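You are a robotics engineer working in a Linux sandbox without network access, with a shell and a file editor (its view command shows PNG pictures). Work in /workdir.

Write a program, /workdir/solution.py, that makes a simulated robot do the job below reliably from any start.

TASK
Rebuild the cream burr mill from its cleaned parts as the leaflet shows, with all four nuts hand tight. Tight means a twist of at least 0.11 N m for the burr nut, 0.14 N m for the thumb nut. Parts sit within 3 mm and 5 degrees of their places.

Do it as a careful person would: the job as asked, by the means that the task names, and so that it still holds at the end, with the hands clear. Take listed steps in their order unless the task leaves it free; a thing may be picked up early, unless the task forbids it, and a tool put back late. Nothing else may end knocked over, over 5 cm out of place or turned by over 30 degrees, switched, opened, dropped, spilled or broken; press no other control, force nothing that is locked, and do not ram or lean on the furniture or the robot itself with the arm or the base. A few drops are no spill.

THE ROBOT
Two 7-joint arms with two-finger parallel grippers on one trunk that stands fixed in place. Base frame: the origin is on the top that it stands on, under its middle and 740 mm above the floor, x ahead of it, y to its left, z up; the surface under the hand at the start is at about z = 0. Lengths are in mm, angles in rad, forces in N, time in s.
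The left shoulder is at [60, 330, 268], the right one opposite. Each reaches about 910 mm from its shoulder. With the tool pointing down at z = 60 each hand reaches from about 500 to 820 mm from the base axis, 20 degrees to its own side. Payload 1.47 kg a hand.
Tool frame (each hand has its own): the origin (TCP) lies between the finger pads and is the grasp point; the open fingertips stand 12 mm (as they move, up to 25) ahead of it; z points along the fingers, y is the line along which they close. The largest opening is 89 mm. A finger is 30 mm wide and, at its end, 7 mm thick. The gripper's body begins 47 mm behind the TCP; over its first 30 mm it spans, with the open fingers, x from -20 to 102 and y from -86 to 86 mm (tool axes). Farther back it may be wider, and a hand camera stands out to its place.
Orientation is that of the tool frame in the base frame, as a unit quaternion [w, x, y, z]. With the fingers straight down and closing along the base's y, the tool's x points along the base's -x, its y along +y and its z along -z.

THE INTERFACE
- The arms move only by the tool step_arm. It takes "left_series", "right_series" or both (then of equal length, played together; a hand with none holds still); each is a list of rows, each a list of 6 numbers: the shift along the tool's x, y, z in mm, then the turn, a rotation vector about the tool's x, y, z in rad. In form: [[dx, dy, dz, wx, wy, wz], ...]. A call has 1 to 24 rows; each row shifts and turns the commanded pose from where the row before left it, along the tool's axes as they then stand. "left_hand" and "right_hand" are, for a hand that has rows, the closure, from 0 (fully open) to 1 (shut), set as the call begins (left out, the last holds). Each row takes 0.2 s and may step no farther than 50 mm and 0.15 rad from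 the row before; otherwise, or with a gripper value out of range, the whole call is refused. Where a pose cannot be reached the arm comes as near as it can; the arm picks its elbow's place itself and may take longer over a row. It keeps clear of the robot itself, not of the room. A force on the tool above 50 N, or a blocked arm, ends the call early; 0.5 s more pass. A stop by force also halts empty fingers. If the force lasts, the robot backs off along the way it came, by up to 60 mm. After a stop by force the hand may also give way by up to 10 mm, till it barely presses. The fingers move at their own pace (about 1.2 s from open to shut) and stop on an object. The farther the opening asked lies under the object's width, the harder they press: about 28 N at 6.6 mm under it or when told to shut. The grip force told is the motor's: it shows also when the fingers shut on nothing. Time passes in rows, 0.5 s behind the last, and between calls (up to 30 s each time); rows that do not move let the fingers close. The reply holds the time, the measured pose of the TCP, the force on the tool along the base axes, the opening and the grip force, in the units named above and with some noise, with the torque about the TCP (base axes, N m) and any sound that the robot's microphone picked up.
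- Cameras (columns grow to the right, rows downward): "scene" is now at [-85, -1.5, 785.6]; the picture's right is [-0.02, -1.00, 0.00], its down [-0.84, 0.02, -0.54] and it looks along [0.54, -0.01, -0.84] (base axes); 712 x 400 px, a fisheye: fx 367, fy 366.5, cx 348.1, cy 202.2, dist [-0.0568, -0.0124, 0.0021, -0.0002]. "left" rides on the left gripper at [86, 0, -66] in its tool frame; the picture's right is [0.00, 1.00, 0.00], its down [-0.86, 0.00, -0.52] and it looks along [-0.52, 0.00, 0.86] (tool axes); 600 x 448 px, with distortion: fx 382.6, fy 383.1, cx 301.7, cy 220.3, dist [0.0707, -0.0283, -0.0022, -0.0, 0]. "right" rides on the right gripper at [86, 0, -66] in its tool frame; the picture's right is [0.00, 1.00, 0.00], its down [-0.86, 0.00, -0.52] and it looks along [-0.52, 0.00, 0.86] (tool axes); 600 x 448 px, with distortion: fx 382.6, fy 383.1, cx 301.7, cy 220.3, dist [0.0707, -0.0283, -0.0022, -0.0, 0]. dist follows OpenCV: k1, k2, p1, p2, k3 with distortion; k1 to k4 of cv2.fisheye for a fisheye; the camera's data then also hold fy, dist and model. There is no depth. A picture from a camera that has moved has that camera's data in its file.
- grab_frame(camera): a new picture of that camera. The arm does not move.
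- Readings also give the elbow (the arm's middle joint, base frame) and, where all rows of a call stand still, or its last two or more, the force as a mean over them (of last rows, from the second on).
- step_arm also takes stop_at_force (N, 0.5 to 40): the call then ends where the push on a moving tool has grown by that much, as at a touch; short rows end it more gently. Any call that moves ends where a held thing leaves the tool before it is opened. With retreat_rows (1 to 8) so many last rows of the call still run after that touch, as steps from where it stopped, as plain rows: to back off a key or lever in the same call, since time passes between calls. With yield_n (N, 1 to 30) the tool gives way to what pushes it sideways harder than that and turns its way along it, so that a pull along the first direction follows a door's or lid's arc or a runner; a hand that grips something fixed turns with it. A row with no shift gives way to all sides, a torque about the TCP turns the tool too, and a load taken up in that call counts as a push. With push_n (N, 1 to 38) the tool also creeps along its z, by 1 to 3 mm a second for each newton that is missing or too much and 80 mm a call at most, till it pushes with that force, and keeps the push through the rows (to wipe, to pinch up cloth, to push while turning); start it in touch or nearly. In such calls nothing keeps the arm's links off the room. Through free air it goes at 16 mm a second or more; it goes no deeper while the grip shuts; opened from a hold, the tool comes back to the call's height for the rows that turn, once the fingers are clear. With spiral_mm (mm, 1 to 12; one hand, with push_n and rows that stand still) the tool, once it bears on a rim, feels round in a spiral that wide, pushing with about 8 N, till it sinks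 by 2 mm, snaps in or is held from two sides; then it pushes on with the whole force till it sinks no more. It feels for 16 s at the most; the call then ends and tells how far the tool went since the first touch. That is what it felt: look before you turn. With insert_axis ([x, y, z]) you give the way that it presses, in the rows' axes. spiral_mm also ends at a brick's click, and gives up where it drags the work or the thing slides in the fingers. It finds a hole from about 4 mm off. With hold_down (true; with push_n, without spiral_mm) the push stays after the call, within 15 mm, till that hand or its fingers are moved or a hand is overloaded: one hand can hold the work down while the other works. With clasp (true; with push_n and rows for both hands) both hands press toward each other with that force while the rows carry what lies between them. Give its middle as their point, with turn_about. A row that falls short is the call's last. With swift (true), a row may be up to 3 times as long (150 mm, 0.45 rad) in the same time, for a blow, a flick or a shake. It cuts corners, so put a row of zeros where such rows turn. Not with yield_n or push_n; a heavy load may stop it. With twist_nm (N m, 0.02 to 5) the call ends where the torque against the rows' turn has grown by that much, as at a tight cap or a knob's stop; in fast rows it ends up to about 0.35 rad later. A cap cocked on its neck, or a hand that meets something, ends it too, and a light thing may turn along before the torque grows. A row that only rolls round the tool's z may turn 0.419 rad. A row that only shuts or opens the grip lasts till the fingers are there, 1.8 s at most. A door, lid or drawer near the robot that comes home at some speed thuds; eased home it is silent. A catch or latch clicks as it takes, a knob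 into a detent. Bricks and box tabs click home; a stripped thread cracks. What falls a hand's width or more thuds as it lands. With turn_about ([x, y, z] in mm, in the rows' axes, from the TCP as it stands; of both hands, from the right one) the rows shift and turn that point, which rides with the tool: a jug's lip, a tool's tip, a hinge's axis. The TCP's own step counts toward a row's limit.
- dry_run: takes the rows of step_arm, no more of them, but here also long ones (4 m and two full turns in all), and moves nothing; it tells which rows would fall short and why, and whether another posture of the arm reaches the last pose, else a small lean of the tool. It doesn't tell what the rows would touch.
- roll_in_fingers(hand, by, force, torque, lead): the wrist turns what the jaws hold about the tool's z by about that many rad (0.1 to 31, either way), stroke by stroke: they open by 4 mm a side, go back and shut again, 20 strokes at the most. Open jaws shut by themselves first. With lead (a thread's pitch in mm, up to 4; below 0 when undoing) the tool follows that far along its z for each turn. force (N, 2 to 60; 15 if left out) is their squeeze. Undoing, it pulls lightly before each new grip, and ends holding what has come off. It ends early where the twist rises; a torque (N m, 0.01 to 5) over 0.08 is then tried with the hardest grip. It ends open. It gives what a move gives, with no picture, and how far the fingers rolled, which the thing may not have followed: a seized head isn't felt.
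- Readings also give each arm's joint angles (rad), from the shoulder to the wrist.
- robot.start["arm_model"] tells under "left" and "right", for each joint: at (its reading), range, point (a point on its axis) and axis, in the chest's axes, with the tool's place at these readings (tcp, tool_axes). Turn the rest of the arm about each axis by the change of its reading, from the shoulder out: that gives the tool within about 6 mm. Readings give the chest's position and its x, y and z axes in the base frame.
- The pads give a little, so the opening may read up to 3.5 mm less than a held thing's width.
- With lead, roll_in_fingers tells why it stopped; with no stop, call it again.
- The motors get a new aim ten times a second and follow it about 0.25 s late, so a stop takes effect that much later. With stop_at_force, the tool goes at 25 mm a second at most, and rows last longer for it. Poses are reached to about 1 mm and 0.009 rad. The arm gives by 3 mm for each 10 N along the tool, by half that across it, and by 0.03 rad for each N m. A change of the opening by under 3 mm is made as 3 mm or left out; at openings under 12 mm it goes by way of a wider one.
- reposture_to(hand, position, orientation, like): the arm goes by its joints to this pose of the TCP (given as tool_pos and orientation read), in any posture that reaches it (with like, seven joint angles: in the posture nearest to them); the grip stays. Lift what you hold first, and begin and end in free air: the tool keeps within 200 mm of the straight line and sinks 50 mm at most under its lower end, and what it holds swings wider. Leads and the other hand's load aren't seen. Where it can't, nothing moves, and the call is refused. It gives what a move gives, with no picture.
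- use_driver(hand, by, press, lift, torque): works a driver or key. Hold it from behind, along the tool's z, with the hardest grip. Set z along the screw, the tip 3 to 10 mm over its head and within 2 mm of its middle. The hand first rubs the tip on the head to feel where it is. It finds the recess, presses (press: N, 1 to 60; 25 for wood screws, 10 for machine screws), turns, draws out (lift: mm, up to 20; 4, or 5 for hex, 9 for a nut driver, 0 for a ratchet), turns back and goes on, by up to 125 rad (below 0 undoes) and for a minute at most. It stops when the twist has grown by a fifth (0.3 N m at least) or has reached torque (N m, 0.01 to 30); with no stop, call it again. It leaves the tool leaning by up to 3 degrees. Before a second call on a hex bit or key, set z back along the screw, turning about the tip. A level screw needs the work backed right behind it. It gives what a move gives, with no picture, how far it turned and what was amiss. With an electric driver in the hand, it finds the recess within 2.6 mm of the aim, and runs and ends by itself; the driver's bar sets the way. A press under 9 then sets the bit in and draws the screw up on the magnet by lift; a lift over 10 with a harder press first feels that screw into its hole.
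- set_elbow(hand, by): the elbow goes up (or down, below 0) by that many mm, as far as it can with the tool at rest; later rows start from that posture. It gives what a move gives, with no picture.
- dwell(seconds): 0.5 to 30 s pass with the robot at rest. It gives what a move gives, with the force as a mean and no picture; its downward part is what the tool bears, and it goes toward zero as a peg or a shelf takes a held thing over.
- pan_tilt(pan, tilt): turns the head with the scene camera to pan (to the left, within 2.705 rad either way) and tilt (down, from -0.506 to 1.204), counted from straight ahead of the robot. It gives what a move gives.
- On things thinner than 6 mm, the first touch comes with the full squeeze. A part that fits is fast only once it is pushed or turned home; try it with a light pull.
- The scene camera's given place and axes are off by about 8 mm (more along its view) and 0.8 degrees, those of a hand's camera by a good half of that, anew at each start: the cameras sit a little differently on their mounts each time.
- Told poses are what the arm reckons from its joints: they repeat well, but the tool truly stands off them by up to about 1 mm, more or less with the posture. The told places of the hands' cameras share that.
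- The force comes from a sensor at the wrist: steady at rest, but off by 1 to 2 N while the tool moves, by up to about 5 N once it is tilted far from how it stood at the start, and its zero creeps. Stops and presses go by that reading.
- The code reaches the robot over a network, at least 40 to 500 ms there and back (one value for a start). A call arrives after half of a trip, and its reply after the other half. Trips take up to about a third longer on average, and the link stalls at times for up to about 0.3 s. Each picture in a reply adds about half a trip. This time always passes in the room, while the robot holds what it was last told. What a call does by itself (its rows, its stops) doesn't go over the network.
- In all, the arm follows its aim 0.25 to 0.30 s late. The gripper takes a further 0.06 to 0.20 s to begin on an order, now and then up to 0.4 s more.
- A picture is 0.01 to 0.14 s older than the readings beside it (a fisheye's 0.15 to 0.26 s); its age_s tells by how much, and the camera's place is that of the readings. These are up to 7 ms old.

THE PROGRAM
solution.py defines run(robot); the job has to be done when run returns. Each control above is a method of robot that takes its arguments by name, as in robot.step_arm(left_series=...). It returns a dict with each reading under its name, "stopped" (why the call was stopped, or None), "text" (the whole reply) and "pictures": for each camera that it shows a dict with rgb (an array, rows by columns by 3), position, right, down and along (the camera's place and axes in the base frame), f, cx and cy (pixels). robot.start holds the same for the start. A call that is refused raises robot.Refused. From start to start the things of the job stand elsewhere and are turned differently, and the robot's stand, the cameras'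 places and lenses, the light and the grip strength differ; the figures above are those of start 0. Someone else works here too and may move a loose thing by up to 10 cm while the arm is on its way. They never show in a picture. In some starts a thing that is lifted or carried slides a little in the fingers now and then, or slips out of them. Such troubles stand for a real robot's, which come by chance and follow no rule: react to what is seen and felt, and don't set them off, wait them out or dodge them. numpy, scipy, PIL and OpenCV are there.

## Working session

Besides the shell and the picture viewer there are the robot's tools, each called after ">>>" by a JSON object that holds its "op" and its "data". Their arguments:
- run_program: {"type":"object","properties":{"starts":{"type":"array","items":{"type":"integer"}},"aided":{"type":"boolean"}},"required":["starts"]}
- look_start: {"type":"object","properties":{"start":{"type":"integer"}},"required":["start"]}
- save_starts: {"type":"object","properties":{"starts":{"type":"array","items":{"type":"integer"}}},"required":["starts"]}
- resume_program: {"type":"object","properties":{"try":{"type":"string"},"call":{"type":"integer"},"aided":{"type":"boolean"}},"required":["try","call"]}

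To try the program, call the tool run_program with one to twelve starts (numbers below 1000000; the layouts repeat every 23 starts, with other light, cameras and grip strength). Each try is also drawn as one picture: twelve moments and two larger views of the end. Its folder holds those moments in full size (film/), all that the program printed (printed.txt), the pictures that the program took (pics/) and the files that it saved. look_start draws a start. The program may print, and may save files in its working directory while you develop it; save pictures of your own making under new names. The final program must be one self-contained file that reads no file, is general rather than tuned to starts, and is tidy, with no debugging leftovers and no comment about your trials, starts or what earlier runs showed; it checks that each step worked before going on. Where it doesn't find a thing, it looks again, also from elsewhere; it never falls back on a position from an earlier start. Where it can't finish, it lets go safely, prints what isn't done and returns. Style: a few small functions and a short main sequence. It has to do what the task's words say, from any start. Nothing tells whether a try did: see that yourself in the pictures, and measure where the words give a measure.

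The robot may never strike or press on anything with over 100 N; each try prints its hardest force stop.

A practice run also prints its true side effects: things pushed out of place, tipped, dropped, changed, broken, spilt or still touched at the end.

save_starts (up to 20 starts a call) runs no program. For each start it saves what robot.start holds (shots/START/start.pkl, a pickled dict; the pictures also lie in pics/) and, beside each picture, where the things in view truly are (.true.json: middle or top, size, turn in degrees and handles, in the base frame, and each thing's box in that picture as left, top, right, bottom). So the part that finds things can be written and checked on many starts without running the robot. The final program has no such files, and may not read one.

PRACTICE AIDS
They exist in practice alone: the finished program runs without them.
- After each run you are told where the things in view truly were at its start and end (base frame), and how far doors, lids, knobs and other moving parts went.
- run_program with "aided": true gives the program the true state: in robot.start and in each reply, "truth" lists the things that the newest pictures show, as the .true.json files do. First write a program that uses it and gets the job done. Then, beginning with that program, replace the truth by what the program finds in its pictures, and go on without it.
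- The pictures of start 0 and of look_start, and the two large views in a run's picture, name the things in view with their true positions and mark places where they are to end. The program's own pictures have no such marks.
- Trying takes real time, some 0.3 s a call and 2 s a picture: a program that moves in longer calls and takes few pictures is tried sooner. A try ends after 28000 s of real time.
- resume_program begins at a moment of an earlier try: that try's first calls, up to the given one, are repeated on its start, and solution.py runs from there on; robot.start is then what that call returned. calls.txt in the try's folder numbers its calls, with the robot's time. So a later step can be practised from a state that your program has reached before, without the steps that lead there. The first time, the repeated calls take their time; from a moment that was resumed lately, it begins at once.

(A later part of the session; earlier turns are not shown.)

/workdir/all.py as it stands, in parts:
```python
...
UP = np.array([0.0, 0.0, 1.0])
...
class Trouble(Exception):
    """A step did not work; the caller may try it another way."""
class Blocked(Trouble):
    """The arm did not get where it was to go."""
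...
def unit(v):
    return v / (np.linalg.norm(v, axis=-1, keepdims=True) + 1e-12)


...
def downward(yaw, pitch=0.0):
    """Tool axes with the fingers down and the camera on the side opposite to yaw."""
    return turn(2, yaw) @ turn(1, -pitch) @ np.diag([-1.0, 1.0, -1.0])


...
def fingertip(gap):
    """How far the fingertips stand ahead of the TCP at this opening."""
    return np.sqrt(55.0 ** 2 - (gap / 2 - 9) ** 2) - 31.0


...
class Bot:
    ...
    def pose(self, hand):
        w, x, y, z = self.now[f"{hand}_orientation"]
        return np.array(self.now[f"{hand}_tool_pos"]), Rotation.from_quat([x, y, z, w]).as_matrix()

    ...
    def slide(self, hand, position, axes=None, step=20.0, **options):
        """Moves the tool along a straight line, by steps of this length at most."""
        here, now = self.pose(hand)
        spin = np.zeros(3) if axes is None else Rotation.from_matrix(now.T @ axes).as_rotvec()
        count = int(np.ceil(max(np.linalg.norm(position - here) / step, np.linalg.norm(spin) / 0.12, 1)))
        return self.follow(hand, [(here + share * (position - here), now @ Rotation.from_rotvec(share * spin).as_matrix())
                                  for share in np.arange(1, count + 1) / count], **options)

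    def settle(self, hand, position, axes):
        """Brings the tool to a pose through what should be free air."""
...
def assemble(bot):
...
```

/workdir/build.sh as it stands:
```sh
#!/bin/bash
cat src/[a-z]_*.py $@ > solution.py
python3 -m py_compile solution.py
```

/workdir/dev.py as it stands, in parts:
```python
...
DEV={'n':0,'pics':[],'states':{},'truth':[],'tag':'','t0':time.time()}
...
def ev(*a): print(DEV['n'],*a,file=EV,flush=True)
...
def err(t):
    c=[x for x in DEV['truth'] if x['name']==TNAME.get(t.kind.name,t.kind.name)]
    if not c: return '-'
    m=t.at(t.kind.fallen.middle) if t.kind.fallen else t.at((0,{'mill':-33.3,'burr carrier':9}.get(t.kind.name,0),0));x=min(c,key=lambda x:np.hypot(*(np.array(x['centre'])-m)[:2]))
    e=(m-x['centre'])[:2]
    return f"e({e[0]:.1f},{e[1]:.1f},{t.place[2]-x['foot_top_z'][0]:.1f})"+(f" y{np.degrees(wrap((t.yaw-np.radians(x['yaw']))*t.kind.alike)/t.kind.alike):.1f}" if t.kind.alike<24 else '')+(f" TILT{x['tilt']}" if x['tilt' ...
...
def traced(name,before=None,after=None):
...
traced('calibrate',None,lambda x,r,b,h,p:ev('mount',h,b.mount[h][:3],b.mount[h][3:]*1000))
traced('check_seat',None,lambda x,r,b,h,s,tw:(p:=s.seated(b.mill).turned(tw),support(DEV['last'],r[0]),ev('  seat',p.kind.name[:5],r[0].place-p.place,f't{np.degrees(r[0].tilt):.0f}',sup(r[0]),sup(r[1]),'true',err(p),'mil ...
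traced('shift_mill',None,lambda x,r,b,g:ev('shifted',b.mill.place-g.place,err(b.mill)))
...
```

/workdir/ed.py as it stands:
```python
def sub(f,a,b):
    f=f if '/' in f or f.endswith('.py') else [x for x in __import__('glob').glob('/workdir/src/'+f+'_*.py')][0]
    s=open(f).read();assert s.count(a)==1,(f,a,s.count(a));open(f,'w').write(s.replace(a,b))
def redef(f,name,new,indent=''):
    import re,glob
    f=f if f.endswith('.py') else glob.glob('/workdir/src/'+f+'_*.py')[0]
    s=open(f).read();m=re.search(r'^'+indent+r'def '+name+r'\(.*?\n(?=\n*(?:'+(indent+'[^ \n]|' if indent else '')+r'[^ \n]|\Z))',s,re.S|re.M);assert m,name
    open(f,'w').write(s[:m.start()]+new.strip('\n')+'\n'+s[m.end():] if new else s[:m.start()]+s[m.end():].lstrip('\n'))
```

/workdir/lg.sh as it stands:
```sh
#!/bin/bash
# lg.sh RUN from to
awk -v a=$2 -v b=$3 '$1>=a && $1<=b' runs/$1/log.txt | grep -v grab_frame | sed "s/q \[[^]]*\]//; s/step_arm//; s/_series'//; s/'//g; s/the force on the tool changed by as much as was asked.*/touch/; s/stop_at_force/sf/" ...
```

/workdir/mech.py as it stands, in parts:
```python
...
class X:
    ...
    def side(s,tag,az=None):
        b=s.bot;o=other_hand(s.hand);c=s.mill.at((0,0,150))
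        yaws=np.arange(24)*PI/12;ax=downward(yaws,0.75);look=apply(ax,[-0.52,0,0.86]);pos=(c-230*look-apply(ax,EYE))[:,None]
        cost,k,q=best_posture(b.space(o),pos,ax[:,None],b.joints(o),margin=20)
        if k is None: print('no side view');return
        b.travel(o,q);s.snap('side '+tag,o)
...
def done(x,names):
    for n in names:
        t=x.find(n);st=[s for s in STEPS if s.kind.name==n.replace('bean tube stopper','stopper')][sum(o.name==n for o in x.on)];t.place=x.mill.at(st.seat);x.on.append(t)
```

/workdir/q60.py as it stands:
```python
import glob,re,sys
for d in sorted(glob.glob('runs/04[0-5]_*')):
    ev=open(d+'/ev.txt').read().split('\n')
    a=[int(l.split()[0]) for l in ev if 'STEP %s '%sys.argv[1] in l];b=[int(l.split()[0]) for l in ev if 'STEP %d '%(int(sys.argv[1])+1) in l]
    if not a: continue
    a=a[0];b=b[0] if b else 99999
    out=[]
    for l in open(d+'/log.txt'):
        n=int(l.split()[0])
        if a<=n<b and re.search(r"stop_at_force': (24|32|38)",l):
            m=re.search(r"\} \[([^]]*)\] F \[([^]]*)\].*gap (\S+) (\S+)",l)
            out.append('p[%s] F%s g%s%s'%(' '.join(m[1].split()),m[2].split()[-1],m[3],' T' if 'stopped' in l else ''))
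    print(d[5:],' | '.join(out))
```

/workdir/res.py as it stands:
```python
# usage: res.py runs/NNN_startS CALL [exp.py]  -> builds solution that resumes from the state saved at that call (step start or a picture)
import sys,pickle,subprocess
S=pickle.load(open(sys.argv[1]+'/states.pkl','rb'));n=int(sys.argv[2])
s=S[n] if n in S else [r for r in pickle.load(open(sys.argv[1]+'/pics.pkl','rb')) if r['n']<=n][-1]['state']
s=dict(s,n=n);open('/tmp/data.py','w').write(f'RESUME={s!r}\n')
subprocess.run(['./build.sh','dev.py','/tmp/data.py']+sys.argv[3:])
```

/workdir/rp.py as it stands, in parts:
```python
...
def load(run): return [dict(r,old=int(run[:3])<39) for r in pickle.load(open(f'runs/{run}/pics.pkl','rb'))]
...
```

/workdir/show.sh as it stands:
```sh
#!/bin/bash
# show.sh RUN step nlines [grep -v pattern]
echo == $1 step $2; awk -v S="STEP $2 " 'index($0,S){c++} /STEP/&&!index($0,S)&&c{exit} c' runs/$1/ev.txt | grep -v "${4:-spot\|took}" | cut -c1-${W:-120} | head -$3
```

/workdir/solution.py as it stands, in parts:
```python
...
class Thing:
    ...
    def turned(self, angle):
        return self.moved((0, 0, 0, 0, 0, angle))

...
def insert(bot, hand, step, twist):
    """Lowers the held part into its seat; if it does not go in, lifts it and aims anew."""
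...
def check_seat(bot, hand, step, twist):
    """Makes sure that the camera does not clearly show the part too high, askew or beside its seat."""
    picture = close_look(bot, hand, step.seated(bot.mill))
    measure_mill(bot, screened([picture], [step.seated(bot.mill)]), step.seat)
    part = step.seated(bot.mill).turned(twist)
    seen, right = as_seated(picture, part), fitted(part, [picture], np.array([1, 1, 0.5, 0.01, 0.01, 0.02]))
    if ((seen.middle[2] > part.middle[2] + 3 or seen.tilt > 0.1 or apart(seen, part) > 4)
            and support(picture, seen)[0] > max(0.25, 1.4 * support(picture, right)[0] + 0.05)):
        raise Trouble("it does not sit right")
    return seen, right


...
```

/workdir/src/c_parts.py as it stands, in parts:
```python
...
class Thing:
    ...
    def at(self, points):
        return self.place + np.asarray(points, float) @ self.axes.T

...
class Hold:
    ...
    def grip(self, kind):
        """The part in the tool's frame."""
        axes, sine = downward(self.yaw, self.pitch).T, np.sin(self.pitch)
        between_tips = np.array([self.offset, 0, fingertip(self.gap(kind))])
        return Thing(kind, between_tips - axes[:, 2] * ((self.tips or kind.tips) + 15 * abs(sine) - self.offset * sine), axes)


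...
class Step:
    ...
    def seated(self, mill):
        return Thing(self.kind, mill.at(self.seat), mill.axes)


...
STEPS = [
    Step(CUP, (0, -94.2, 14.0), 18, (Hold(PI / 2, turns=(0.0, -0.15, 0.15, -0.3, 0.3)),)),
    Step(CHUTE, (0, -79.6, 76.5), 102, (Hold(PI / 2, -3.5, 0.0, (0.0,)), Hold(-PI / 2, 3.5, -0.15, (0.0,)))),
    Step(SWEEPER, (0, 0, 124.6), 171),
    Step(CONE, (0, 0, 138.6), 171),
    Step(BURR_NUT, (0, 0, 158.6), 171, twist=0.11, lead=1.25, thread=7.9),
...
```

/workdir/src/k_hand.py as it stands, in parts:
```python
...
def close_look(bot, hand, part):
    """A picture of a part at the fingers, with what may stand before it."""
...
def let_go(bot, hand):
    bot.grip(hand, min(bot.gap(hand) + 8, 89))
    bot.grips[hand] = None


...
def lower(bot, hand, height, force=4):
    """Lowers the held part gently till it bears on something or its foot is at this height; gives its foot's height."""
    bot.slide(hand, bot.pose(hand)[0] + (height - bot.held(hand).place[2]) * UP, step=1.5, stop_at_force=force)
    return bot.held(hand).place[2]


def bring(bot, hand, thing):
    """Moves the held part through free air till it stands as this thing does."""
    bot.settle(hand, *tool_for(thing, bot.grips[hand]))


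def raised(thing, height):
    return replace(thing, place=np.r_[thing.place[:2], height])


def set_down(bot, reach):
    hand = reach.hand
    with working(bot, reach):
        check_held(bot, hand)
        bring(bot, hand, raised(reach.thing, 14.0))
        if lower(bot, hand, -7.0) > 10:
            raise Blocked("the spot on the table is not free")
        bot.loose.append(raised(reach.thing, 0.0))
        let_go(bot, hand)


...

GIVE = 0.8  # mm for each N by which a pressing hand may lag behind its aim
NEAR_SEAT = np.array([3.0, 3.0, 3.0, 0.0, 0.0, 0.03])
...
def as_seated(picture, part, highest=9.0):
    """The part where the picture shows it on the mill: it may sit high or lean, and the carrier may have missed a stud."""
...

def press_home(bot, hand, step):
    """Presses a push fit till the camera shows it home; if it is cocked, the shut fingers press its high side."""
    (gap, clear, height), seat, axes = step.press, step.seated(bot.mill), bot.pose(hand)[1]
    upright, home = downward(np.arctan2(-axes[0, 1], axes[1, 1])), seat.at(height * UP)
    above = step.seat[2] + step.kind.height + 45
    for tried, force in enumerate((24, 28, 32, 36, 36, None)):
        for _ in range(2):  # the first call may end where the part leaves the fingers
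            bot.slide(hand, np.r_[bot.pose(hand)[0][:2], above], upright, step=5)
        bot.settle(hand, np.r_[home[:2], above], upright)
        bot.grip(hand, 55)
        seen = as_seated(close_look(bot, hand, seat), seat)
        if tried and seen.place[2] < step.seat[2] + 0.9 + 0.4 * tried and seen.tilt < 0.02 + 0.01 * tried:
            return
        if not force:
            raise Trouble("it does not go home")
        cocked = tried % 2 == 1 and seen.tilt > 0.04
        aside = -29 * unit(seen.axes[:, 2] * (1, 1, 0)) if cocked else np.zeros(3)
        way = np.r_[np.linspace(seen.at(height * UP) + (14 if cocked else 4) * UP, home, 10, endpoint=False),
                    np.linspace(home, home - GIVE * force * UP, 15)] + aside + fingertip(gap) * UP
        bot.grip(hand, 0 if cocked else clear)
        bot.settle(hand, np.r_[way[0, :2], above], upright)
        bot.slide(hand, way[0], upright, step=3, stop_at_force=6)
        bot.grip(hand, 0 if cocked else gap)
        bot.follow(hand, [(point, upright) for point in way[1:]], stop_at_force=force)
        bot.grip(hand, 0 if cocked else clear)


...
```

```bash
cd /workdir && cp -r src /tmp/src_052 && cat > ed24.py <<'E'
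from ed import *
sub('k','''        bring(bot, hand, raised(reach.thing, 14.0))
        if lower(bot, hand, -7.0) > 10:
            raise Blocked("the spot on the table is not free")
''','''        bring(bot, hand, raised(reach.thing, 28.0))  # it may have slid down in the fingers
        lower(bot, hand, -7.0)
''')
E
python3 ed24.py; cat > q63.py <<'E'
import pickle,glob,numpy as np
for d in sorted(glob.glob('runs/045_*')+glob.glob('runs/052_*')):
    P=pickle.load(open(d+'/pics.pkl','rb'));out=[]
    def off(r,name):
        T={t['name']:t for t in r['now']['truth']};m=T.get('burr mill');t=T.get(name)
        if not m or not t: return None
        a=np.radians(m['yaw']);R=np.array([[np.cos(a),-np.sin(a)],[np.sin(a),np.cos(a)]])
        return np.round((np.array(t['centre'][:2])-m['centre'][:2])@R-(0,33.3),1).tolist(),t['tilt']
    ring=[r for r in P if r['tag']=='check_seat' and len(r['state']['done'])==12];tube=[r for r in P if r['tag']=='check_seat' and len(r['state']['done'])==13];r=P[-1]
    if len(r['state']['done'])<14: continue
    s=off(r,'bean tube stopper')
    print(d[5:],'ring',ring and off(ring[-1],'ring burr'),'tube',off(tube[-1],'bean tube'),'| end tube',off(r,'bean tube'),'stopper',s,round(np.hypot(*s[0]),1))
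print(r['now']['truth'][0])
E
python3 q63.py
```

```text
045_start17 ring ([-0.7, 0.9], 0) tube ([-1.0, -0.1], 0) | end tube ([-0.7, 0.9], 0) stopper ([-0.7, 0.9], 0) 1.1
045_start18 ring ([-0.6, 0.1], 0) tube ([0.0, -0.7], 0) | end tube ([0.8, -0.0], 0) stopper ([0.8, -0.0], 0) 0.8
045_start20 ring ([1.0, -0.2], 0) tube ([0.1, -0.1], 0) | end tube ([1.0, -0.2], 0) stopper ([1.0, -0.2], 0) 1.0
045_start27 ring ([0.4, -0.0], 0) tube ([-0.6, 1.7], 1) | end tube ([-0.1, 0.8], 0) stopper ([0.7, 1.4], 0) 1.6
045_start28 ring ([-0.7, 0.8], 0) tube ([-0.6, -0.7], 0) | end tube ([-1.4, -0.0], 0) stopper ([-1.4, -0.0], 0) 1.4
045_start29 ring ([1.0, 0.2], 0) tube ([0.0, 0.5], 0) | end tube ([0.0, 0.5], 0) stopper ([-0.9, 0.9], 0) 1.3
045_start33 ring ([0.6, -0.9], 0) tube ([0.8, 0.1], 0) | end tube ([-0.2, 0.2], 0) stopper ([0.8, 0.1], 0) 0.8
045_start34 ring ([-1.0, -0.0], 0) tube ([-1.0, -0.0], 0) | end tube ([-1.0, -0.0], 0) stopper ([-0.2, 0.7], 0) 0.7
045_start37 ring ([1.2, 0.4], 0) tube ([1.2, 0.4], 0) | end tube ([1.2, 0.4], 0) stopper ([0.9, -0.6], 0) 1.1
045_start7 ring ([-0.9, -0.4], 0) tube ([-0.9, -0.4], 1) | end tube ([-0.9, -0.4], 0) stopper ([-0.9, -0.4], 0) 1.0
045_start9 ring ([0.9, 0.3], 0) tube ([0.9, 0.3], 0) | end tube ([0.1, -0.3], 0) stopper ([0.9, 0.3], 0) 0.9
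052_start45 ring ([-1.0, 0.7], 0) tube ([-2.0, -0.3], 1) | end tube ([-1.0, -0.3], 0) stopper ([-2.0, -0.3], 0) 2.0
052_start47 ring ([-0.7, -0.1], 0) tube ([-0.7, -0.1], 0) | end tube ([-0.7, -0.1], 0) stopper ([0.0, 0.6], 0) 0.6
052_start49 ring ([-0.2, 0.8], 0) tube ([0.8, 0.7], 2) | end tube ([0.8, 0.7], 0) stopper ([0.8, 0.7], 0) 1.1
052_start51 ring ([0.1, -0.2], 0) tube ([0.9, -0.7], 1) | end tube ([0.6, 0.7], 0) stopper ([-0.3, 1.2], 0) 1.2
052_start54 ring ([0.6, -0.7], 0) tube ([1.1, 1.5], 1) | end tube ([1.2, 0.1], 0) stopper ([1.2, 0.1], 0) 1.2
052_start55 ring ([0.5, 0.9], 0) tube ([-0.3, 0.3], 0) | end tube ([0.5, 0.9], 0) stopper ([1.1, 0.1], 1) 1.1
052_start58 ring ([0.8, -1.2], 0) tube ([0.8, -1.2], 1) | end tube ([-0.2, -1.2], 0) stopper ([-1.3, -0.3], 0) 1.3
052_start61 ring ([0.3, -0.7], 0) tube ([0.3, -0.7], 0) | end tube ([0.3, -0.7], 0) stopper ([1.7, -0.8], 0) 1.9
052_start62 ring ([-0.7, -0.3], 0) tube ([0.2, -0.9], 0) | end tube ([-0.7, -0.3], 0) stopper ([-0.9, 1.1], 0) 1.4
052_start65 ring ([-0.5, -0.7], 0) tube ([-0.5, -0.7], 0) | end tube ([-0.8, -1.7], 0) stopper ([-2.0, -2.4], 0) 3.1
052_start67 ring ([0.9, 0.2], 0) tube ([0.9, 0.2], 1) | end tube ([0.9, 0.2], 0) stopper ([1.8, 0.7], 0) 1.9
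{'name': 'burr mill', 'centre': [493.0, 146.0, 86.0], 'size': [124.0, 194.0, 171.0], 'yaw': -25.0, 'tilt': 0, 'foot_top_z': [0.0, 171.0]}
```

```bash
cd /workdir && W=150 ./show.sh 052_start65 13 30; W=150 ./show.sh 052_start65 14 30; W=170 ./lg.sh 052_start65 795 830; python3 q60.py 14 | grep "^052" | cut -c1-200;  python3 q60.py 13 | grep "^052" | cut -c1-200
```

```text
== 052_start65 step 13
701 STEP 13 bean tube t=1130 real=1800
701  take left pitch 0.0 cost 0.5 [255.6 516.2]
723   grip [0. 0. 0.] t1 s0 e(-1.1,-0.5,0.7) 0.37/0.62
723   mill [-0.7  0.9  0. ] e(-0.3,0.5,0.0) y0.3 0.59/0.29 seat [ 1.3  0.  -0. ]
726   grip [0. 0. 0.] t0 s0 e(-0.6,-0.6,0.1) 0.34/0.61
726   mill [-0. -0.  0.] e(-0.4,0.4,0.0) y0.2 0.58/0.29 seat [ 1.4  0.1 -0.1]
731   grip [ 0.  0. -0.] t0 s0 e(-0.6,-0.5,0.4) 0.30/0.62
732   lower [ -0.8  -1.7 163.6] F [-1.1  0.   0.2]
739    seen [ 2.3 -0.2  7.4] t0 e(0.1,-0.7,1.0) 0.44/1.00
750    seen [ 0.9 -0.6  0.9] t0 e(-0.3,-0.0,0.5) 0.45/1.00
750   pressed 28.5 F [-0.4  0.3  0.9]
751   seat bean  [ 0.5 -0.8  0.9] t0 0.45/1.00 0.43/1.00 true e(-0.9,0.9,-0.4) mill e(-0.1,0.8,0.0) y0.3
== 052_start65 step 14
751 STEP 14 stopper t=1200 real=1926
751  take left pitch 0.55 cost 0.7 [131.9 431.2]
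774   lower 0.3067742644170721 F [0.2 0.9 1.5]
776  take left pitch 0.0 cost 0.4 [298.5 469. ]
798   grip [0. 0. 0.] t0 s0 e(-0.8,0.5,0.5) 0.43/0.65
798   mill [0.4 0.1 0. ] e(0.3,0.9,0.0) y0.4 0.46/0.29 seat [-0.5 -0.4  0.1]
800   grip [0. 0. 0.] t0 s0 e(-1.0,0.6,1.1) 0.49/0.65
800   mill [0.1 0.  0. ] e(0.4,1.0,0.0) y0.4 0.45/0.29 seat [-0.5 -0.4  0. ]
805   grip [0. 0. 0.] t0 s0 e(-0.5,0.7,0.4) TILT1 0.43/0.65
806   lower [ -0.5  -0.  223.5] F [-0.4 -0.5  0.2]
812    seen [-0.3 -0.8  4.8] t1 e(-0.6,1.2,0.4) TILT1 0.63/1.00
821    seen [ 1.4 -1.   0.8] t0 e(-1.0,1.1,0.4) 0.60/1.00
821   pressed 35.4 F [-0.1  0.4  0.5]
823   seat stopp [ 1.4 -0.8  0.8] t0 0.61/1.00 0.60/1.00 true e(-2.2,2.1,-0.4) mill e(0.6,1.1,0.0) y0.4
823   x put_aside it has slipped out of the fingers
823   x put_aside it has slipped out of the fingers
825 TRUTH [('burr mill', [0.0, 171.0], 0), ('dosing cup', [14.0, 66.0], 0), ('chute', [74.0, 110.0], 2), ('sweeper wheel', [125.0, 139.0], 0), ('cone 
825 END real=2066 cpu=70 rss=293
795 1265.3 reposture_to {hand: left} [ 44.9 -19.  312.5] F [ 0.1 -0.1  0.2] Tz -0.02 gap 20.0 22.5  
796 1266.6  {left: (3, [9.88, 49.02, -13.67, 0.0, 0.0, 0.13])} [  0.8   5.9 326. ] F [-0.5  0.2  0.2] Tz -0.03 gap 20.0 22.1  
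797 1267.6  {left: (2, [4.72, -3.5, 28.44, -0.01, -0.0, -0.01])} [  0.3  -0.4 297.6] F [0.  0.1 0.3] Tz -0.02 gap 20.0 22.2  
799 1269.4  {left: (2, [0.38, 0.82, 13.5, -0.0, -0.0, -0.0]), sf: 6} [ -0.6   0.2 284.2] F [-0.1  0.4  0.2] Tz -0.02 gap 20.0 21.6  
801 1271.1  {left: (2, [-0.0, -0.04, 10.1, 0.0, 0.0, -0.0]), sf: 6} [ -0.5   0.7 274.3] F [-0.2  0.1  0.1] Tz -0.02 gap 20.0 22.2  
802 1272.0  {left: (1, [1.26, -0.26, -0.29, -0.0, -0.07, -0.0]), sf: 6} [ -1.3  -0.5 274.8] F [0.3 0.3 0.2] Tz -0.03 gap 20.0 22.0  
803 1273.2 dwell {seconds: 0.6} [ 222.3 -107.  1024.3] F [-1.  -0.4  1.4] Tz -0.05 gap 62.4 0.1  
804 1277.8  {left: (20, [-0.74, 0.23, 9.45, 0.0, 0.07, 0.0]), sf: 14} [ -0.6   0.3 267.5] F [ 1.  -0.2  3.3] Tz -0.04 gap 20.0 22.1  
806 1280.0  {left: (8, [-0.04, 0.01, 10.8, 0.0, 0.0, 0.0]), sf: 8} [ -0.8   0.  266.6] F [-0.4 -0.5  0.2] Tz -0.03 gap 20.0 22.7  stopped in row 5 (left hand): touch
807 1281.2  {left: (1, [0.0, 0.0, 0.0, 0.0, 0.0, 0.0]), left_hand: 0.6853932584269663} [ -0.9   0.9 266.5] F [ 0.1 -0.4  0.5] Tz -0.02 gap 28.0 0.0  
808 1283.1  {left: (6, [-0.05, 0.08, -27.1, 0.0, 0.0, -0.0])} [ -0.6   0.2 293.8] F [-0.1  0.3  0.3] Tz -0.02 gap 28.0 0.2  
809 1283.9  {left: (1, [-0.0, -0.0, 0.2, 0.0, -0.01, -0.0])} [ -0.8   0.4 293.6] F [0.2 0.4 0.9] Tz -0.02 gap 27.5 0.0  
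810 1284.7  {left: (1, [-0.28, -0.79, 0.01, -0.01, 0.0, -0.0]), sf: 6} [  0.5   0.3 293.7] F [0.  0.2 0.6] Tz -0.03 gap 28.0 0.0  
811 1286.2  {left: (1, [0.0, 0.0, 0.0, 0.0, 0.0, 0.0]), left_hand: 0.3820224719101124} [  0.4   0.4 293.6] F [-0.1  0.2  0.8] Tz -0.03 gap 54.7 0.1  
813 1288.4  {left: (1, [0.0, 0.0, 0.0, 0.0, 0.0, 0.0]), left_hand: 0.6629213483146068} [  0.4   0.4 293.6] F [0.  0.3 0.5] Tz -0.03 gap 30.1 0.2  
814 1289.2  {left: (1, [0.93, 1.0, 0.0, 0.0, 0.0, -0.0]), sf: 6} [ -1.    0.5 293.5] F [0.  0.2 0.5] Tz -0.02 gap 30.1 0.1  
815 1291.6  {left: (9, [-0.04, -0.08, 26.41, -0.0, -0.0, 0.0]), sf: 6} [ -1.1   0.8 267.3] F [-0.2  0.   0.2] Tz -0.01 gap 29.6 0.1  
816 1295.9  {left: (24, [-0.2, -1.29, 28.23, 0.0, 0.0, -0.0]), sf: 24} [ -0.9  -1.3 261.2] F [-0.1  0.   1.7] Tz -0.02 gap 29.6 0.0  stopped in row 18 (left hand): touch
817 1297.9  {left: (7, [-0.03, 0.04, -32.4, 0.0, 0.0, -0.0])} [ -0.   -0.4 293.3] F [-0.2  0.4  0.3] Tz -0.02 gap 30.1 0.1  
818 1298.8  {left: (1, [0.0, 0.0, -0.3, 0.0, -0.0, -0.0])} [  0.   -0.5 293.1] F [-0.2  0.5  0.4] Tz -0.02 gap 30.1 0.0  
819 1299.6  {left: (1, [-0.35, 0.37, -0.5, -0.0, 0.0, 0.0]), sf: 6} [  0.1   0.7 293.8] F [-0.2  0.4  0.6] Tz -0.03 gap 30.1 0.1  
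820 1301.0  {left: (1, [0.0, 0.0, 0.0, 0.0, 0.0, 0.0]), left_hand: 0.3820224719101124} [  0.1   0.7 293.7] F [-0.1  0.4  0.5] Tz -0.03 gap 54.7 0.2  
822 1302.7  {left: (1, [-0.0, -0.02, -3.89, 0.0, 0.0, 0.0]), sf: 10} [  0.2   0.6 298.3] F [-0.5  0.   0.4] Tz -0.03 gap 54.7 0.1  
824 1305.0 reposture_to {hand: left} [-90.2 -49.1 659.6] F [ 0.2  0.2 -0.9] Tz -0.08 gap 54.7 0.1  
825 1306.4 reposture_to {hand: left} [  60.1   88.5 1024.3] F [ 2.7  0.3 -1.6] Tz -0.3 gap 54.7 0.0  
```

```bash
cd /workdir; cat > ed25.py <<'E'
from ed import *
redef('k','press_home','''def press(bot, hand, end, force):
    """Presses the tool down toward a point in short stages, making up for how the arm gives way to the side; then eases off."""
    aimed, idle = bot.pose(hand)[0], bot.now[f"{hand}_ft_force"][2]
    while aimed[2] > end[2] - GIVE * force and bot.now[f"{hand}_ft_force"][2] - idle < force:
        here = bot.pose(hand)[0]
        stage = np.r_[np.clip((end - here)[:2], -2, 2), -3.0]
        if bot.slide(hand, here + stage, step=2):
            return
        aimed = aimed + stage
    bot.slide(hand, 2 * bot.pose(hand)[0] - aimed, step=3)


def press_home(bot, hand, step):
    """Presses a push fit till the camera shows it home; if it is cocked, the shut fingers press its high side."""
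    (gap, clear, height), seat, axes = step.press, step.seated(bot.mill), bot.pose(hand)[1]
    upright, above = downward(np.arctan2(-axes[0, 1], axes[1, 1])), step.seat[2] + step.kind.height + 45
    for tried, force in enumerate((22, 26, 30, 35, 35, None)):
        for _ in range(2):  # the first call may end where the part leaves the fingers
            bot.slide(hand, np.r_[bot.pose(hand)[0][:2], above], upright, step=5)
        bot.settle(hand, np.r_[seat.place[:2], above], upright)
        bot.grip(hand, 55)
        seen = as_seated(close_look(bot, hand, seat), seat)
        if tried and seen.place[2] < step.seat[2] + 0.9 + 0.4 * tried and seen.tilt < 0.02 + 0.01 * tried:
            return
        if not force:
            raise Trouble("it does not go home")
        cocked = tried % 2 == 1 and seen.tilt > 0.04
        to_tool = fingertip(gap) * UP - (29 * unit(seen.axes[:, 2] * (1, 1, 0)) if cocked else 0)
        start = seen.at(height * UP) + to_tool + (14 if cocked else 4) * UP
        bot.grip(hand, 0 if cocked else clear)
        bot.settle(hand, np.r_[start[:2], above], upright)
        bot.slide(hand, start, upright, step=3, stop_at_force=6)
        bot.grip(hand, 0 if cocked else gap)
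        press(bot, hand, seat.at(height * UP) + to_tool, force)
        bot.grip(hand, 0 if cocked else clear)
''')
sub('k','GIVE = 0.8 ','GIVE = 0.9 ')
E
python3 ed25.py; cat > exp.py <<'E'

def resumed(bot):
    hand='left';step=STEPS[13];bot.at_seat=True;bot.offered=step
    let_go(bot,hand)
    press_home(bot,hand,step);bot.done.append(step);bot.at_seat=False
    T=lambda:ev('TRUE',[(t['name'],t['centre'],t['foot_top_z'],t['tilt']) for t in DEV['truth'] if 'tube' in t['name']])
    T();assemble(bot);T()
E
python3 res.py runs/045_start22 1031 exp.py
```

```text
(no output)
```

>>> {"op": "resume_program", "data": {"try": "045_start22", "call": 1031, "aided": true}}

```text
start 22: the program ran to its end; ended at 2048 s after 87 calls; force stops 0; side effects: none; picture: runs/053_start22/film.png
truly, at the start (base frame, mm): burr mill middle [187.0, -201.0, 86.0], turned 90.0 degrees; dosing cup middle [278.0, 230.0, 26.0], turned 83.0 degrees; chute middle [183.0, 124.0, 17.0], turned -14.0 degrees; sweeper wheel middle [363.0, -92.0, 7.0], turned 64.0 degrees; cone burr middle [474.0, 34.0, 10.0], turned -64.0 degrees; burr carrier middle [182.0, -48.0, 8.0], turned -132.0 degrees; ring burr middle [340.0, -196.0, 11.0], turned 140.0 degrees; spacer middle [379.0, -407.0, 8.0], turned -113.0 degrees; bean tube middle [439.0, 458.0, 35.0], turned 38.0 degrees; bean tube stopper middle [540.0, 147.0, 15.0], turned -54.0 degrees; burr nut middle [365.0, 7.0, 9.0], turned 85.0 degrees; thumb nut middle [410.0, -288.0, 13.0], turned -106.0 degrees; thumb nut middle [351.0, -334.0, 13.0], turned -140.0 degrees; leaflet middle [616.0, -366.0, 133.0], turned -91.0 degrees
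truly, at the end (base frame, mm): burr mill middle [187.0, -201.0, 86.0], turned 90.0 degrees; dosing cup middle [248.0, -200.0, 40.0], turned 12.0 degrees; chute middle [234.0, -201.0, 92.0], turned 90.0 degrees; burr carrier middle [144.0, -201.0, 149.0], turned 90.0 degrees; spacer middle [176.0, -239.0, 133.0], turned -37.0 degrees; spacer middle [110.0, -201.0, 133.0], turned 173.0 degrees; bean tube middle [154.0, -202.0, 192.0], turned -62.0 degrees; bean tube stopper middle [154.0, -202.0, 234.0], turned -114.0 degrees; thumb nut middle [176.0, -239.0, 158.0], turned -127.0 degrees; thumb nut middle [110.0, -201.0, 158.0], turned 34.0 degrees; thumb nut middle [176.0, -163.0, 158.0], turned -9.0 degrees
```

```bash
cd /workdir; grep -v "spot" runs/053_start22/ev.txt | cut -c1-160;  W=150 ./lg.sh 053_start22 1040 1056;  W=150 ./lg.sh 053_start22 1098 1125
```

```text
1038    seen [ 0.8 -0.8  6.8] t0 e(0.1,-0.2,0.4) 0.50/1.00
1058    seen [ 0.5 -0.8  0.9] t1 e(-0.2,-0.3,0.5) TILT1 0.47/1.00
1058   pressed 28.3 F [-0.6  0.1 -0.3]
1058 TRUE [('bean tube', [154.0, -201.0, 192.0], [157.0, 228.0], 1), ('bean tube stopper', [540.0, 147.0, 15.0], [0.0, 30.0], 0)]
1058 STEP 14 stopper t=1948 real=2521
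1058  take left pitch 0.0 cost 0.2 [539.2 147.1]
1074  took 20.0 21.4 [-0.3 -0.5  0.3]
1085   grip [0. 0. 0.] t0 s0 e(-0.3,0.0,0.5) 0.50/0.66
1085   mill [ 0.2 -0.1  0. ] e(-0.2,0.5,0.0) y0.0 0.67/0.30 seat [-0.6 -0.9 -0.2]
1087   grip [0. 0. 0.] t0 s0 e(0.2,-0.6,0.5) 0.49/0.67
1087   mill [ 0.1 -0.2  0. ] e(-0.1,0.3,0.0) y0.1 0.60/0.30 seat [-0.8 -0.9 -0.3]
1092   grip [0. 0. 0.] t0 s0 e(-0.7,-0.2,-0.3) 0.54/0.67
1093   lower [ -1.7   0.9 219.1] F [ 0.7  2.4 10.1]
1099    seen [-0.7 -1.3  0.5] t0 e(-0.1,-0.1,0.1) TILT1 0.58/1.00
1111 ! step_arm stopped in row 6 (left hand): the held thing left the tool
1116    seen [-0.4 -1.7  0.3] t0 e(-0.8,-0.4,-0.1) 0.57/1.00
1116   pressed 35.2 F [-0.2  0.4 -0.2]
1118   seat stopp [-0.3 -1.9  0.4] t0 0.56/1.00 0.52/1.00 true e(-0.5,1.5,-0.4) mill e(-0.2,0.5,0.0) y0.0
1118 TRUE [('bean tube', [154.0, -202.0, 192.0], [157.0, 227.0], 0), ('bean tube stopper', [154.0, -202.0, 234.0], [219.0, 249.0], 0)]
1118 TRUTH [('burr mill', [0.0, 171.0], 0), ('dosing cup', [14.0, 66.0], 0), ('chute', [74.0, 110.0], 2), ('sweeper wheel', [125.0, 139.0], 0), ('cone burr', [1
1118 END real=2756 cpu=14 rss=199
1040 1922.7  {left: (1, [-0.27, 0.43, 0.3, -0.0, 0.0, 0.0]), sf: 6} [ -0.1  -0.5 271.9] F [-0.2  0.1 -0.2] Tz -0.02 gap 17.1 0.0  
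1041 1924.8  {left: (6, [-0.24, 0.46, 17.72, -0.0, 0.0, 0.0]), sf: 6} [ -0.7  -0.6 253.4] F [-0.3 -0.1 -0.5] Tz -0.01 gap 17.1 0.0  
1042 1926.2  {left: (1, [0.0, 0.0, 0.0, 0.0, 0.0, 0.0]), left_hand: 0.696629213483146} [ -0.5  -0.8 253.1] F [-0.2  0.3 -0.2] Tz -0.01 gap 27.3 0.0  
1043 1927.5  {left: (2, [0.05, -0.91, 2.99, 0.0, 0.0, 0.0])} [  0.   -0.4 251.8] F [0.3 0.  1.5] Tz -0.01 gap 27.3 0.0  
1044 1928.8  {left: (2, [-0.19, -0.31, 3.0, 0.0, 0.0, 0.0])} [ -0.5  -0.4 250.8] F [1.2 1.1 5.5] Tz -0.01 gap 27.3 0.1  
1045 1930.1  {left: (2, [0.25, -0.56, 3.0, 0.0, 0.0, 0.0])} [ -0.5  -0.1 250.6] F [1.3 0.2 8.6] Tz -0.02 gap 27.3 0.1  
1046 1931.3  {left: (2, [0.41, -0.32, 2.99, 0.0, 0.0, 0.0])} [ -1.    0.6 250.4] F [ 0.5  0.3 12.1] Tz -0.01 gap 27.3 0.0  
1047 1932.6  {left: (2, [1.2, 0.03, 2.99, 0.0, 0.0, 0.0])} [ -0.5   0.2 249.6] F [-0.2  0.9 14.9] Tz -0.01 gap 27.3 0.1  
1048 1933.9  {left: (2, [0.57, -0.07, 2.99, 0.0, 0.0, 0.0])} [ -0.5   0.  248.8] F [-0.7  0.4 16.9] Tz -0.02 gap 27.3 0.1  
1049 1935.1  {left: (2, [0.48, -0.24, 2.99, 0.0, 0.0, 0.0])} [ -0.3  -0.1 245.2] F [ 0.1  0.7 17.5] Tz -0.02 gap 27.3 0.0  
1050 1936.4  {left: (2, [0.26, -0.22, 2.99, 0.0, 0.0, 0.0])} [ -0.2  -0.4 244.7] F [ 0.5 -0.6 19.8] Tz -0.04 gap 27.3 0.0  
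1051 1937.7  {left: (2, [0.03, -0.43, 2.99, 0.0, 0.0, 0.0])} [ -0.1  -0.5 244.7] F [ 0.   1.3 24.7] Tz -0.03 gap 27.3 0.1  
1052 1939.9  {left: (7, [-2.96, 2.49, -18.52, 0.0, 0.0, 0.0])} [ -0.4  -0.4 244.8] F [0. 0. 1.] Tz -0.02 gap 27.3 0.0  
1053 1941.4  {left: (1, [0.0, 0.0, 0.0, 0.0, 0.0, 0.0]), left_hand: 0.8089887640449438} [ -0.4  -0.4 244.6] F [-0.5  0.  -0.3] Tz -0.02 gap 17.1 0.1  
1054 1943.5  {left: (6, [0.04, 0.06, -27.0, 0.0, -0.0, 0.0])} [ -0.1  -0.3 271.7] F [-0.4  0.  -0.2] Tz -0.02 gap 17.1 0.1  
1055 1944.6  {left: (1, [-0.0, -0.0, 0.1, 0.01, -0.0, 0.0])} [ -0.4  -0.6 271.7] F [-0.4  0.1 -0.1] Tz -0.02 gap 17.1 0.1  
1056 1945.6  {left: (1, [0.05, -0.67, 0.1, -0.0, -0.0, 0.0]), sf: 6} [ -0.1  -0.5 271.7] F [-0.7  0.1 -0.1] Tz -0.01 gap 17.1 0.1  
1098 2019.1  {left: (1, [0.0, 0.0, 0.0, 0.0, 0.0, 0.0]), left_hand: 0.3820224719101124} [ -0.3   0.1 293.3] F [-0.5  0.  -0.5] Tz -0.01 gap 54.8 0.1  
1100 2022.2  {left: (1, [0.0, 0.0, 0.0, 0.0, 0.0, 0.0]), left_hand: 0.6629213483146068} [ -0.3   0.2 293.2] F [-0.3  0.2 -0.3] Tz -0.01 gap 29.9 0.0  
1101 2023.3  {left: (1, [-1.32, 0.06, -0.41, -0.0, -0.0, -0.0]), sf: 6} [ -2.   -0.  294.3] F [-0.3  0.3 -0.1] Tz -0.02 gap 29.9 0.1  
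1102 2024.3  {left: (1, [0.05, -0.95, 0.7, -0.0, -0.0, -0.0]), sf: 6} [ -1.2   1.  293. ] F [-0.1 -0.3 -0.3] Tz -0.01 gap 29.9 0.0  
1103 2027.4  {left: (11, [-0.04, 0.26, 30.22, 0.0, 0.01, -0.0]), sf: 6} [ -1.4   1.2 263.2] F [-0.2  0.4 -0.5] Tz -0.01 gap 29.9 0.0  
1104 2028.7  {left: (2, [1.78, 0.36, 2.99, 0.0, 0.0, 0.0])} [  0.3  -0.1 260.6] F [-0.2  0.2  0.3] Tz -0.02 gap 29.9 0.1  
1105 2030.0  {left: (2, [-0.34, 0.06, 3.0, 0.0, 0.0, 0.0])} [ -0.4  -0.2 260.5] F [0.3 2.6 4.5] Tz -0.01 gap 29.9 0.1  
1106 2031.2  {left: (2, [0.23, -0.37, 3.0, 0.0, 0.0, 0.0])} [ -0.2  -0.2 260.4] F [0.2 2.5 8.3] Tz 0.0 gap 29.9 0.0  
1107 2032.5  {left: (2, [0.06, -0.28, 3.0, 0.0, 0.0, 0.0])} [ -0.2  -0.2 260.4] F [ 0.1  3.8 12.7] Tz -0.02 gap 29.9 0.0  
1108 2033.8  {left: (2, [0.06, -0.28, 3.0, 0.0, 0.0, 0.0])} [ -0.2  -0.5 260.1] F [-0.1  5.7 16.8] Tz 0.0 gap 30.4 1.4  
1109 2035.1  {left: (2, [-0.1, -0.53, 3.0, 0.0, 0.0, 0.0])} [ -0.1  -0.3 260. ] F [ 1.   7.3 19.9] Tz -0.04 gap 30.7 2.0  
1110 2036.9  {left: (2, [-0.09, -0.32, 3.0, 0.0, 0.0, 0.0])} [  0.2   0.4 259.5] F [-0.4  9.4 24.9] Tz -0.09 gap 31.9 3.2  
1111 2038.9  {left: (6, [0.18, 1.22, -17.3, 0.0, 0.0, 0.0])} [  1.    0.9 260.1] F [0.2 0.1 0. ] Tz -0.02 gap 30.7 0.0  stopped in row 6 (left hand): 
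1112 2041.2  {left: (7, [-0.01, 0.09, -33.5, 0.0, 0.0, 0.01])} [  1.1   1.2 293.6] F [-0.2  0.1 -0.4] Tz -0.02 gap 30.7 0.1  
1113 2042.3  {left: (1, [0.0, 0.0, 0.0, -0.0, -0.0, -0.0])} [  1.    1.4 293.6] F [-0.3  0.1 -0.2] Tz -0.01 gap 30.7 0.1  
1114 2043.3  {left: (1, [-0.22, 1.72, 0.01, 0.0, 0.0, 0.01]), sf: 6} [ -0.4  -0.5 293.4] F [-0.2  0.3 -0.1] Tz -0.02 gap 30.7 0.0  
1115 2044.8  {left: (1, [0.0, 0.0, 0.0, 0.0, 0.0, 0.0]), left_hand: 0.3820224719101124} [ -0.4  -0.3 293.5] F [-0.2  0.4 -0.2] Tz -0.02 gap 54.8 0.1  
1117 2047.6  {left: (1, [0.0, -0.02, -4.09, 0.0, 0.0, 0.0]), sf: 10} [ -0.6  -0.3 297.8] F [-0.2  0.3 -0.2] Tz -0.01 gap 54.8 0.1  
```

```bash
cd /workdir && python3 - <<'E'
import sys;sys.path.insert(0,'/workdir')
from ed import *
sub('k','''        raise Trouble("it does not sit right")
    return seen, right
''','''        raise Trouble("it does not sit right")
''')
s=open('dev.py').read()
i=s.index("traced('check_seat'");j=s.index('\n',i)
s=s[:i]+"traced('check_seat',None,lambda x,r,b,h,s,tw:ev('  seat',s.kind.name[:5],'true',err(s.seated(b.mill).turned(tw)),'mill',err(b.mill)))"+s[j:]
open('dev.py','w').write(s)
E
./build.sh && cp -r src /tmp/src_054 && wc -l solution.py && sed -n 1,80p solution.py && grep -n -i "trial\|start [0-9]\|run [0-9]\|debug\|truth\|open(\|pickle\|TODO" solution.py; awk 'length>130' solution.py | wc -l; grep -n "print(" solution.py
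```

```text
2176 solution.py
"""Rebuilds the burr mill from its parts, in the leaflet's order.

Lengths are in mm, angles in rad, forces in N.  The mill's own frame has its
origin on the table under the shaft, and its front (cup and chute) toward -y.
"""
from collections import Counter
from contextlib import contextmanager, suppress
from copy import copy
from dataclasses import dataclass, field, replace
from functools import cached_property, lru_cache

import cv2
import numpy as np
from scipy.ndimage import map_coordinates
from scipy.optimize import least_squares, linear_sum_assignment
from scipy.spatial import ConvexHull
from scipy.spatial.distance import cdist
from scipy.spatial.transform import Rotation

PI = np.pi
UP = np.array([0.0, 0.0, 1.0])
HANDS = ("left", "right")


class Trouble(Exception):
    """A step did not work; the caller may try it another way."""


class Blocked(Trouble):
    """The arm did not get where it was to go."""


class Misjudged(Trouble):
    """From close by, a part is seen to stand otherwise than was thought."""


class Lost(Trouble):
    """The mill is not where it was."""


class Refusal(Blocked):
    """The robot did not take a call."""


FAILURES = (Trouble, ValueError, IndexError)  # the last two where a picture gives nothing to reckon with


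def wrap(angle):
    return (angle + PI) % (2 * PI) - PI


def unit(v):
    return v / (np.linalg.norm(v, axis=-1, keepdims=True) + 1e-12)


def turn(axis, angle):
    """Rotation matrices about the x (0), y (1) or z (2) axis."""
    i, j = (axis + 1) % 3, (axis + 2) % 3
    m = np.zeros(np.shape(angle) + (3, 3))
    m[..., axis, axis] = 1
    m[..., i, i] = m[..., j, j] = np.cos(angle)
    m[..., j, i] = np.sin(angle)
    m[..., i, j] = -np.sin(angle)
    return m


def apply(m, v):
    return (m @ np.asarray(v, float)[..., None])[..., 0]


def downward(yaw, pitch=0.0):
    """Tool axes with the fingers down and the camera on the side opposite to yaw."""
    return turn(2, yaw) @ turn(1, -pitch) @ np.diag([-1.0, 1.0, -1.0])


# ---------------------------------------------------------------- the arms' geometry
# Given for the right arm with all joints at zero, from its shoulder; the left one is its mirror image.

SHOULDER = {"left": np.array([60.0, 330.0, 268.0]), "right": np.array([60.0, -330.0, 268.0])}
MIRROR = {"left": np.array([1.0, -1.0, 1.0]), "right": np.ones(3)}
3
2114:        print(f"{kind.name}: {trouble}; trying again")
2169:        print(trouble)
2176:    print("Not done: " + ", ".join(left) if left else "The mill is rebuilt.")
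```

```bash
cd /workdir && python3 - <<'E'
import ast,re,builtins
src=open('solution.py').read();t=ast.parse(src)
names=set()
for n in ast.walk(t):
    if isinstance(n,(ast.FunctionDef,ast.ClassDef)): names.add(n.name)
for n in t.body:
    if isinstance(n,ast.Assign):
        for x in ast.walk(n):
            if isinstance(x,ast.Name) and isinstance(x.ctx,ast.Store): names.add(x.id)
    if isinstance(n,(ast.Import,ast.ImportFrom)):
        for a in n.names: names.add((a.asname or a.name).split('.')[0])
print('used once:',[n for n in sorted(names) if len(re.findall(r'\b'+n+r'\b',src))<2 and not n.startswith('__')])
import symtable
top=symtable.symtable(src,'s','exec');g={s.get_name() for s in top.get_symbols() if s.is_assigned() or s.is_imported() or s.is_namespace()}
def walk(tb):
    for s in tb.get_symbols():
        if s.is_global() and s.is_referenced() and s.get_name() not in g and not hasattr(builtins,s.get_name()): print('undefined',s.get_name(),tb.get_name())
        if tb.get_type()=='function' and s.is_local() and not s.is_referenced() and s.get_name() not in('_','self','.0') and not any(s.get_name() in c.get_identifiers() for c in tb.get_children()): print('unused local',s.get_name(),tb.get_name())
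    for c in tb.get_children(): walk(c)
walk(top)
print([(n.name,n.end_lineno-n.lineno) for n in ast.walk(t) if isinstance(n,ast.FunctionDef) and n.end_lineno-n.lineno>26])
E
```

```text
used once: ['run']
unused local tip body
unused local half_x slab
unused local near slab
unused local far slab
unused local spacing edges
unused local count patches
unused local labels patches
unused local colour find_table
unused local inner fingers
unused local parts fingers
unused local moved misses
unused local bot views_from_above
unused local height views_from_above
unused local robot views_from_above
unused local bearings views_from_above
unused local middle find_large
unused local place find_large
unused local clear blobs
unused local part likeliest
unused local clearest likeliest
unused local thing score
unused local room find_parts
unused local upset find_parts
unused local kinds find_parts
unused local chute leaning_holds
unused local yaws leaning_holds
unused local tips leaning_holds
unused local length leaning_holds
unused local margin lambda
unused local margin lambda
unused local part close_look
unused local across as_shown
unused local pin as_shown
unused local pads as_shown
unused local across dip_in
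unused local toward_wall dip_in
[('postures', 33)]
```

```bash
cd /workdir; wc -l solution.py; python3 -c "import ast;ast.parse(open('solution.py').read())"; ls runs | tail -5
```

```text
2176 solution.py
052_start61
052_start62
052_start65
052_start67
053_start22
```

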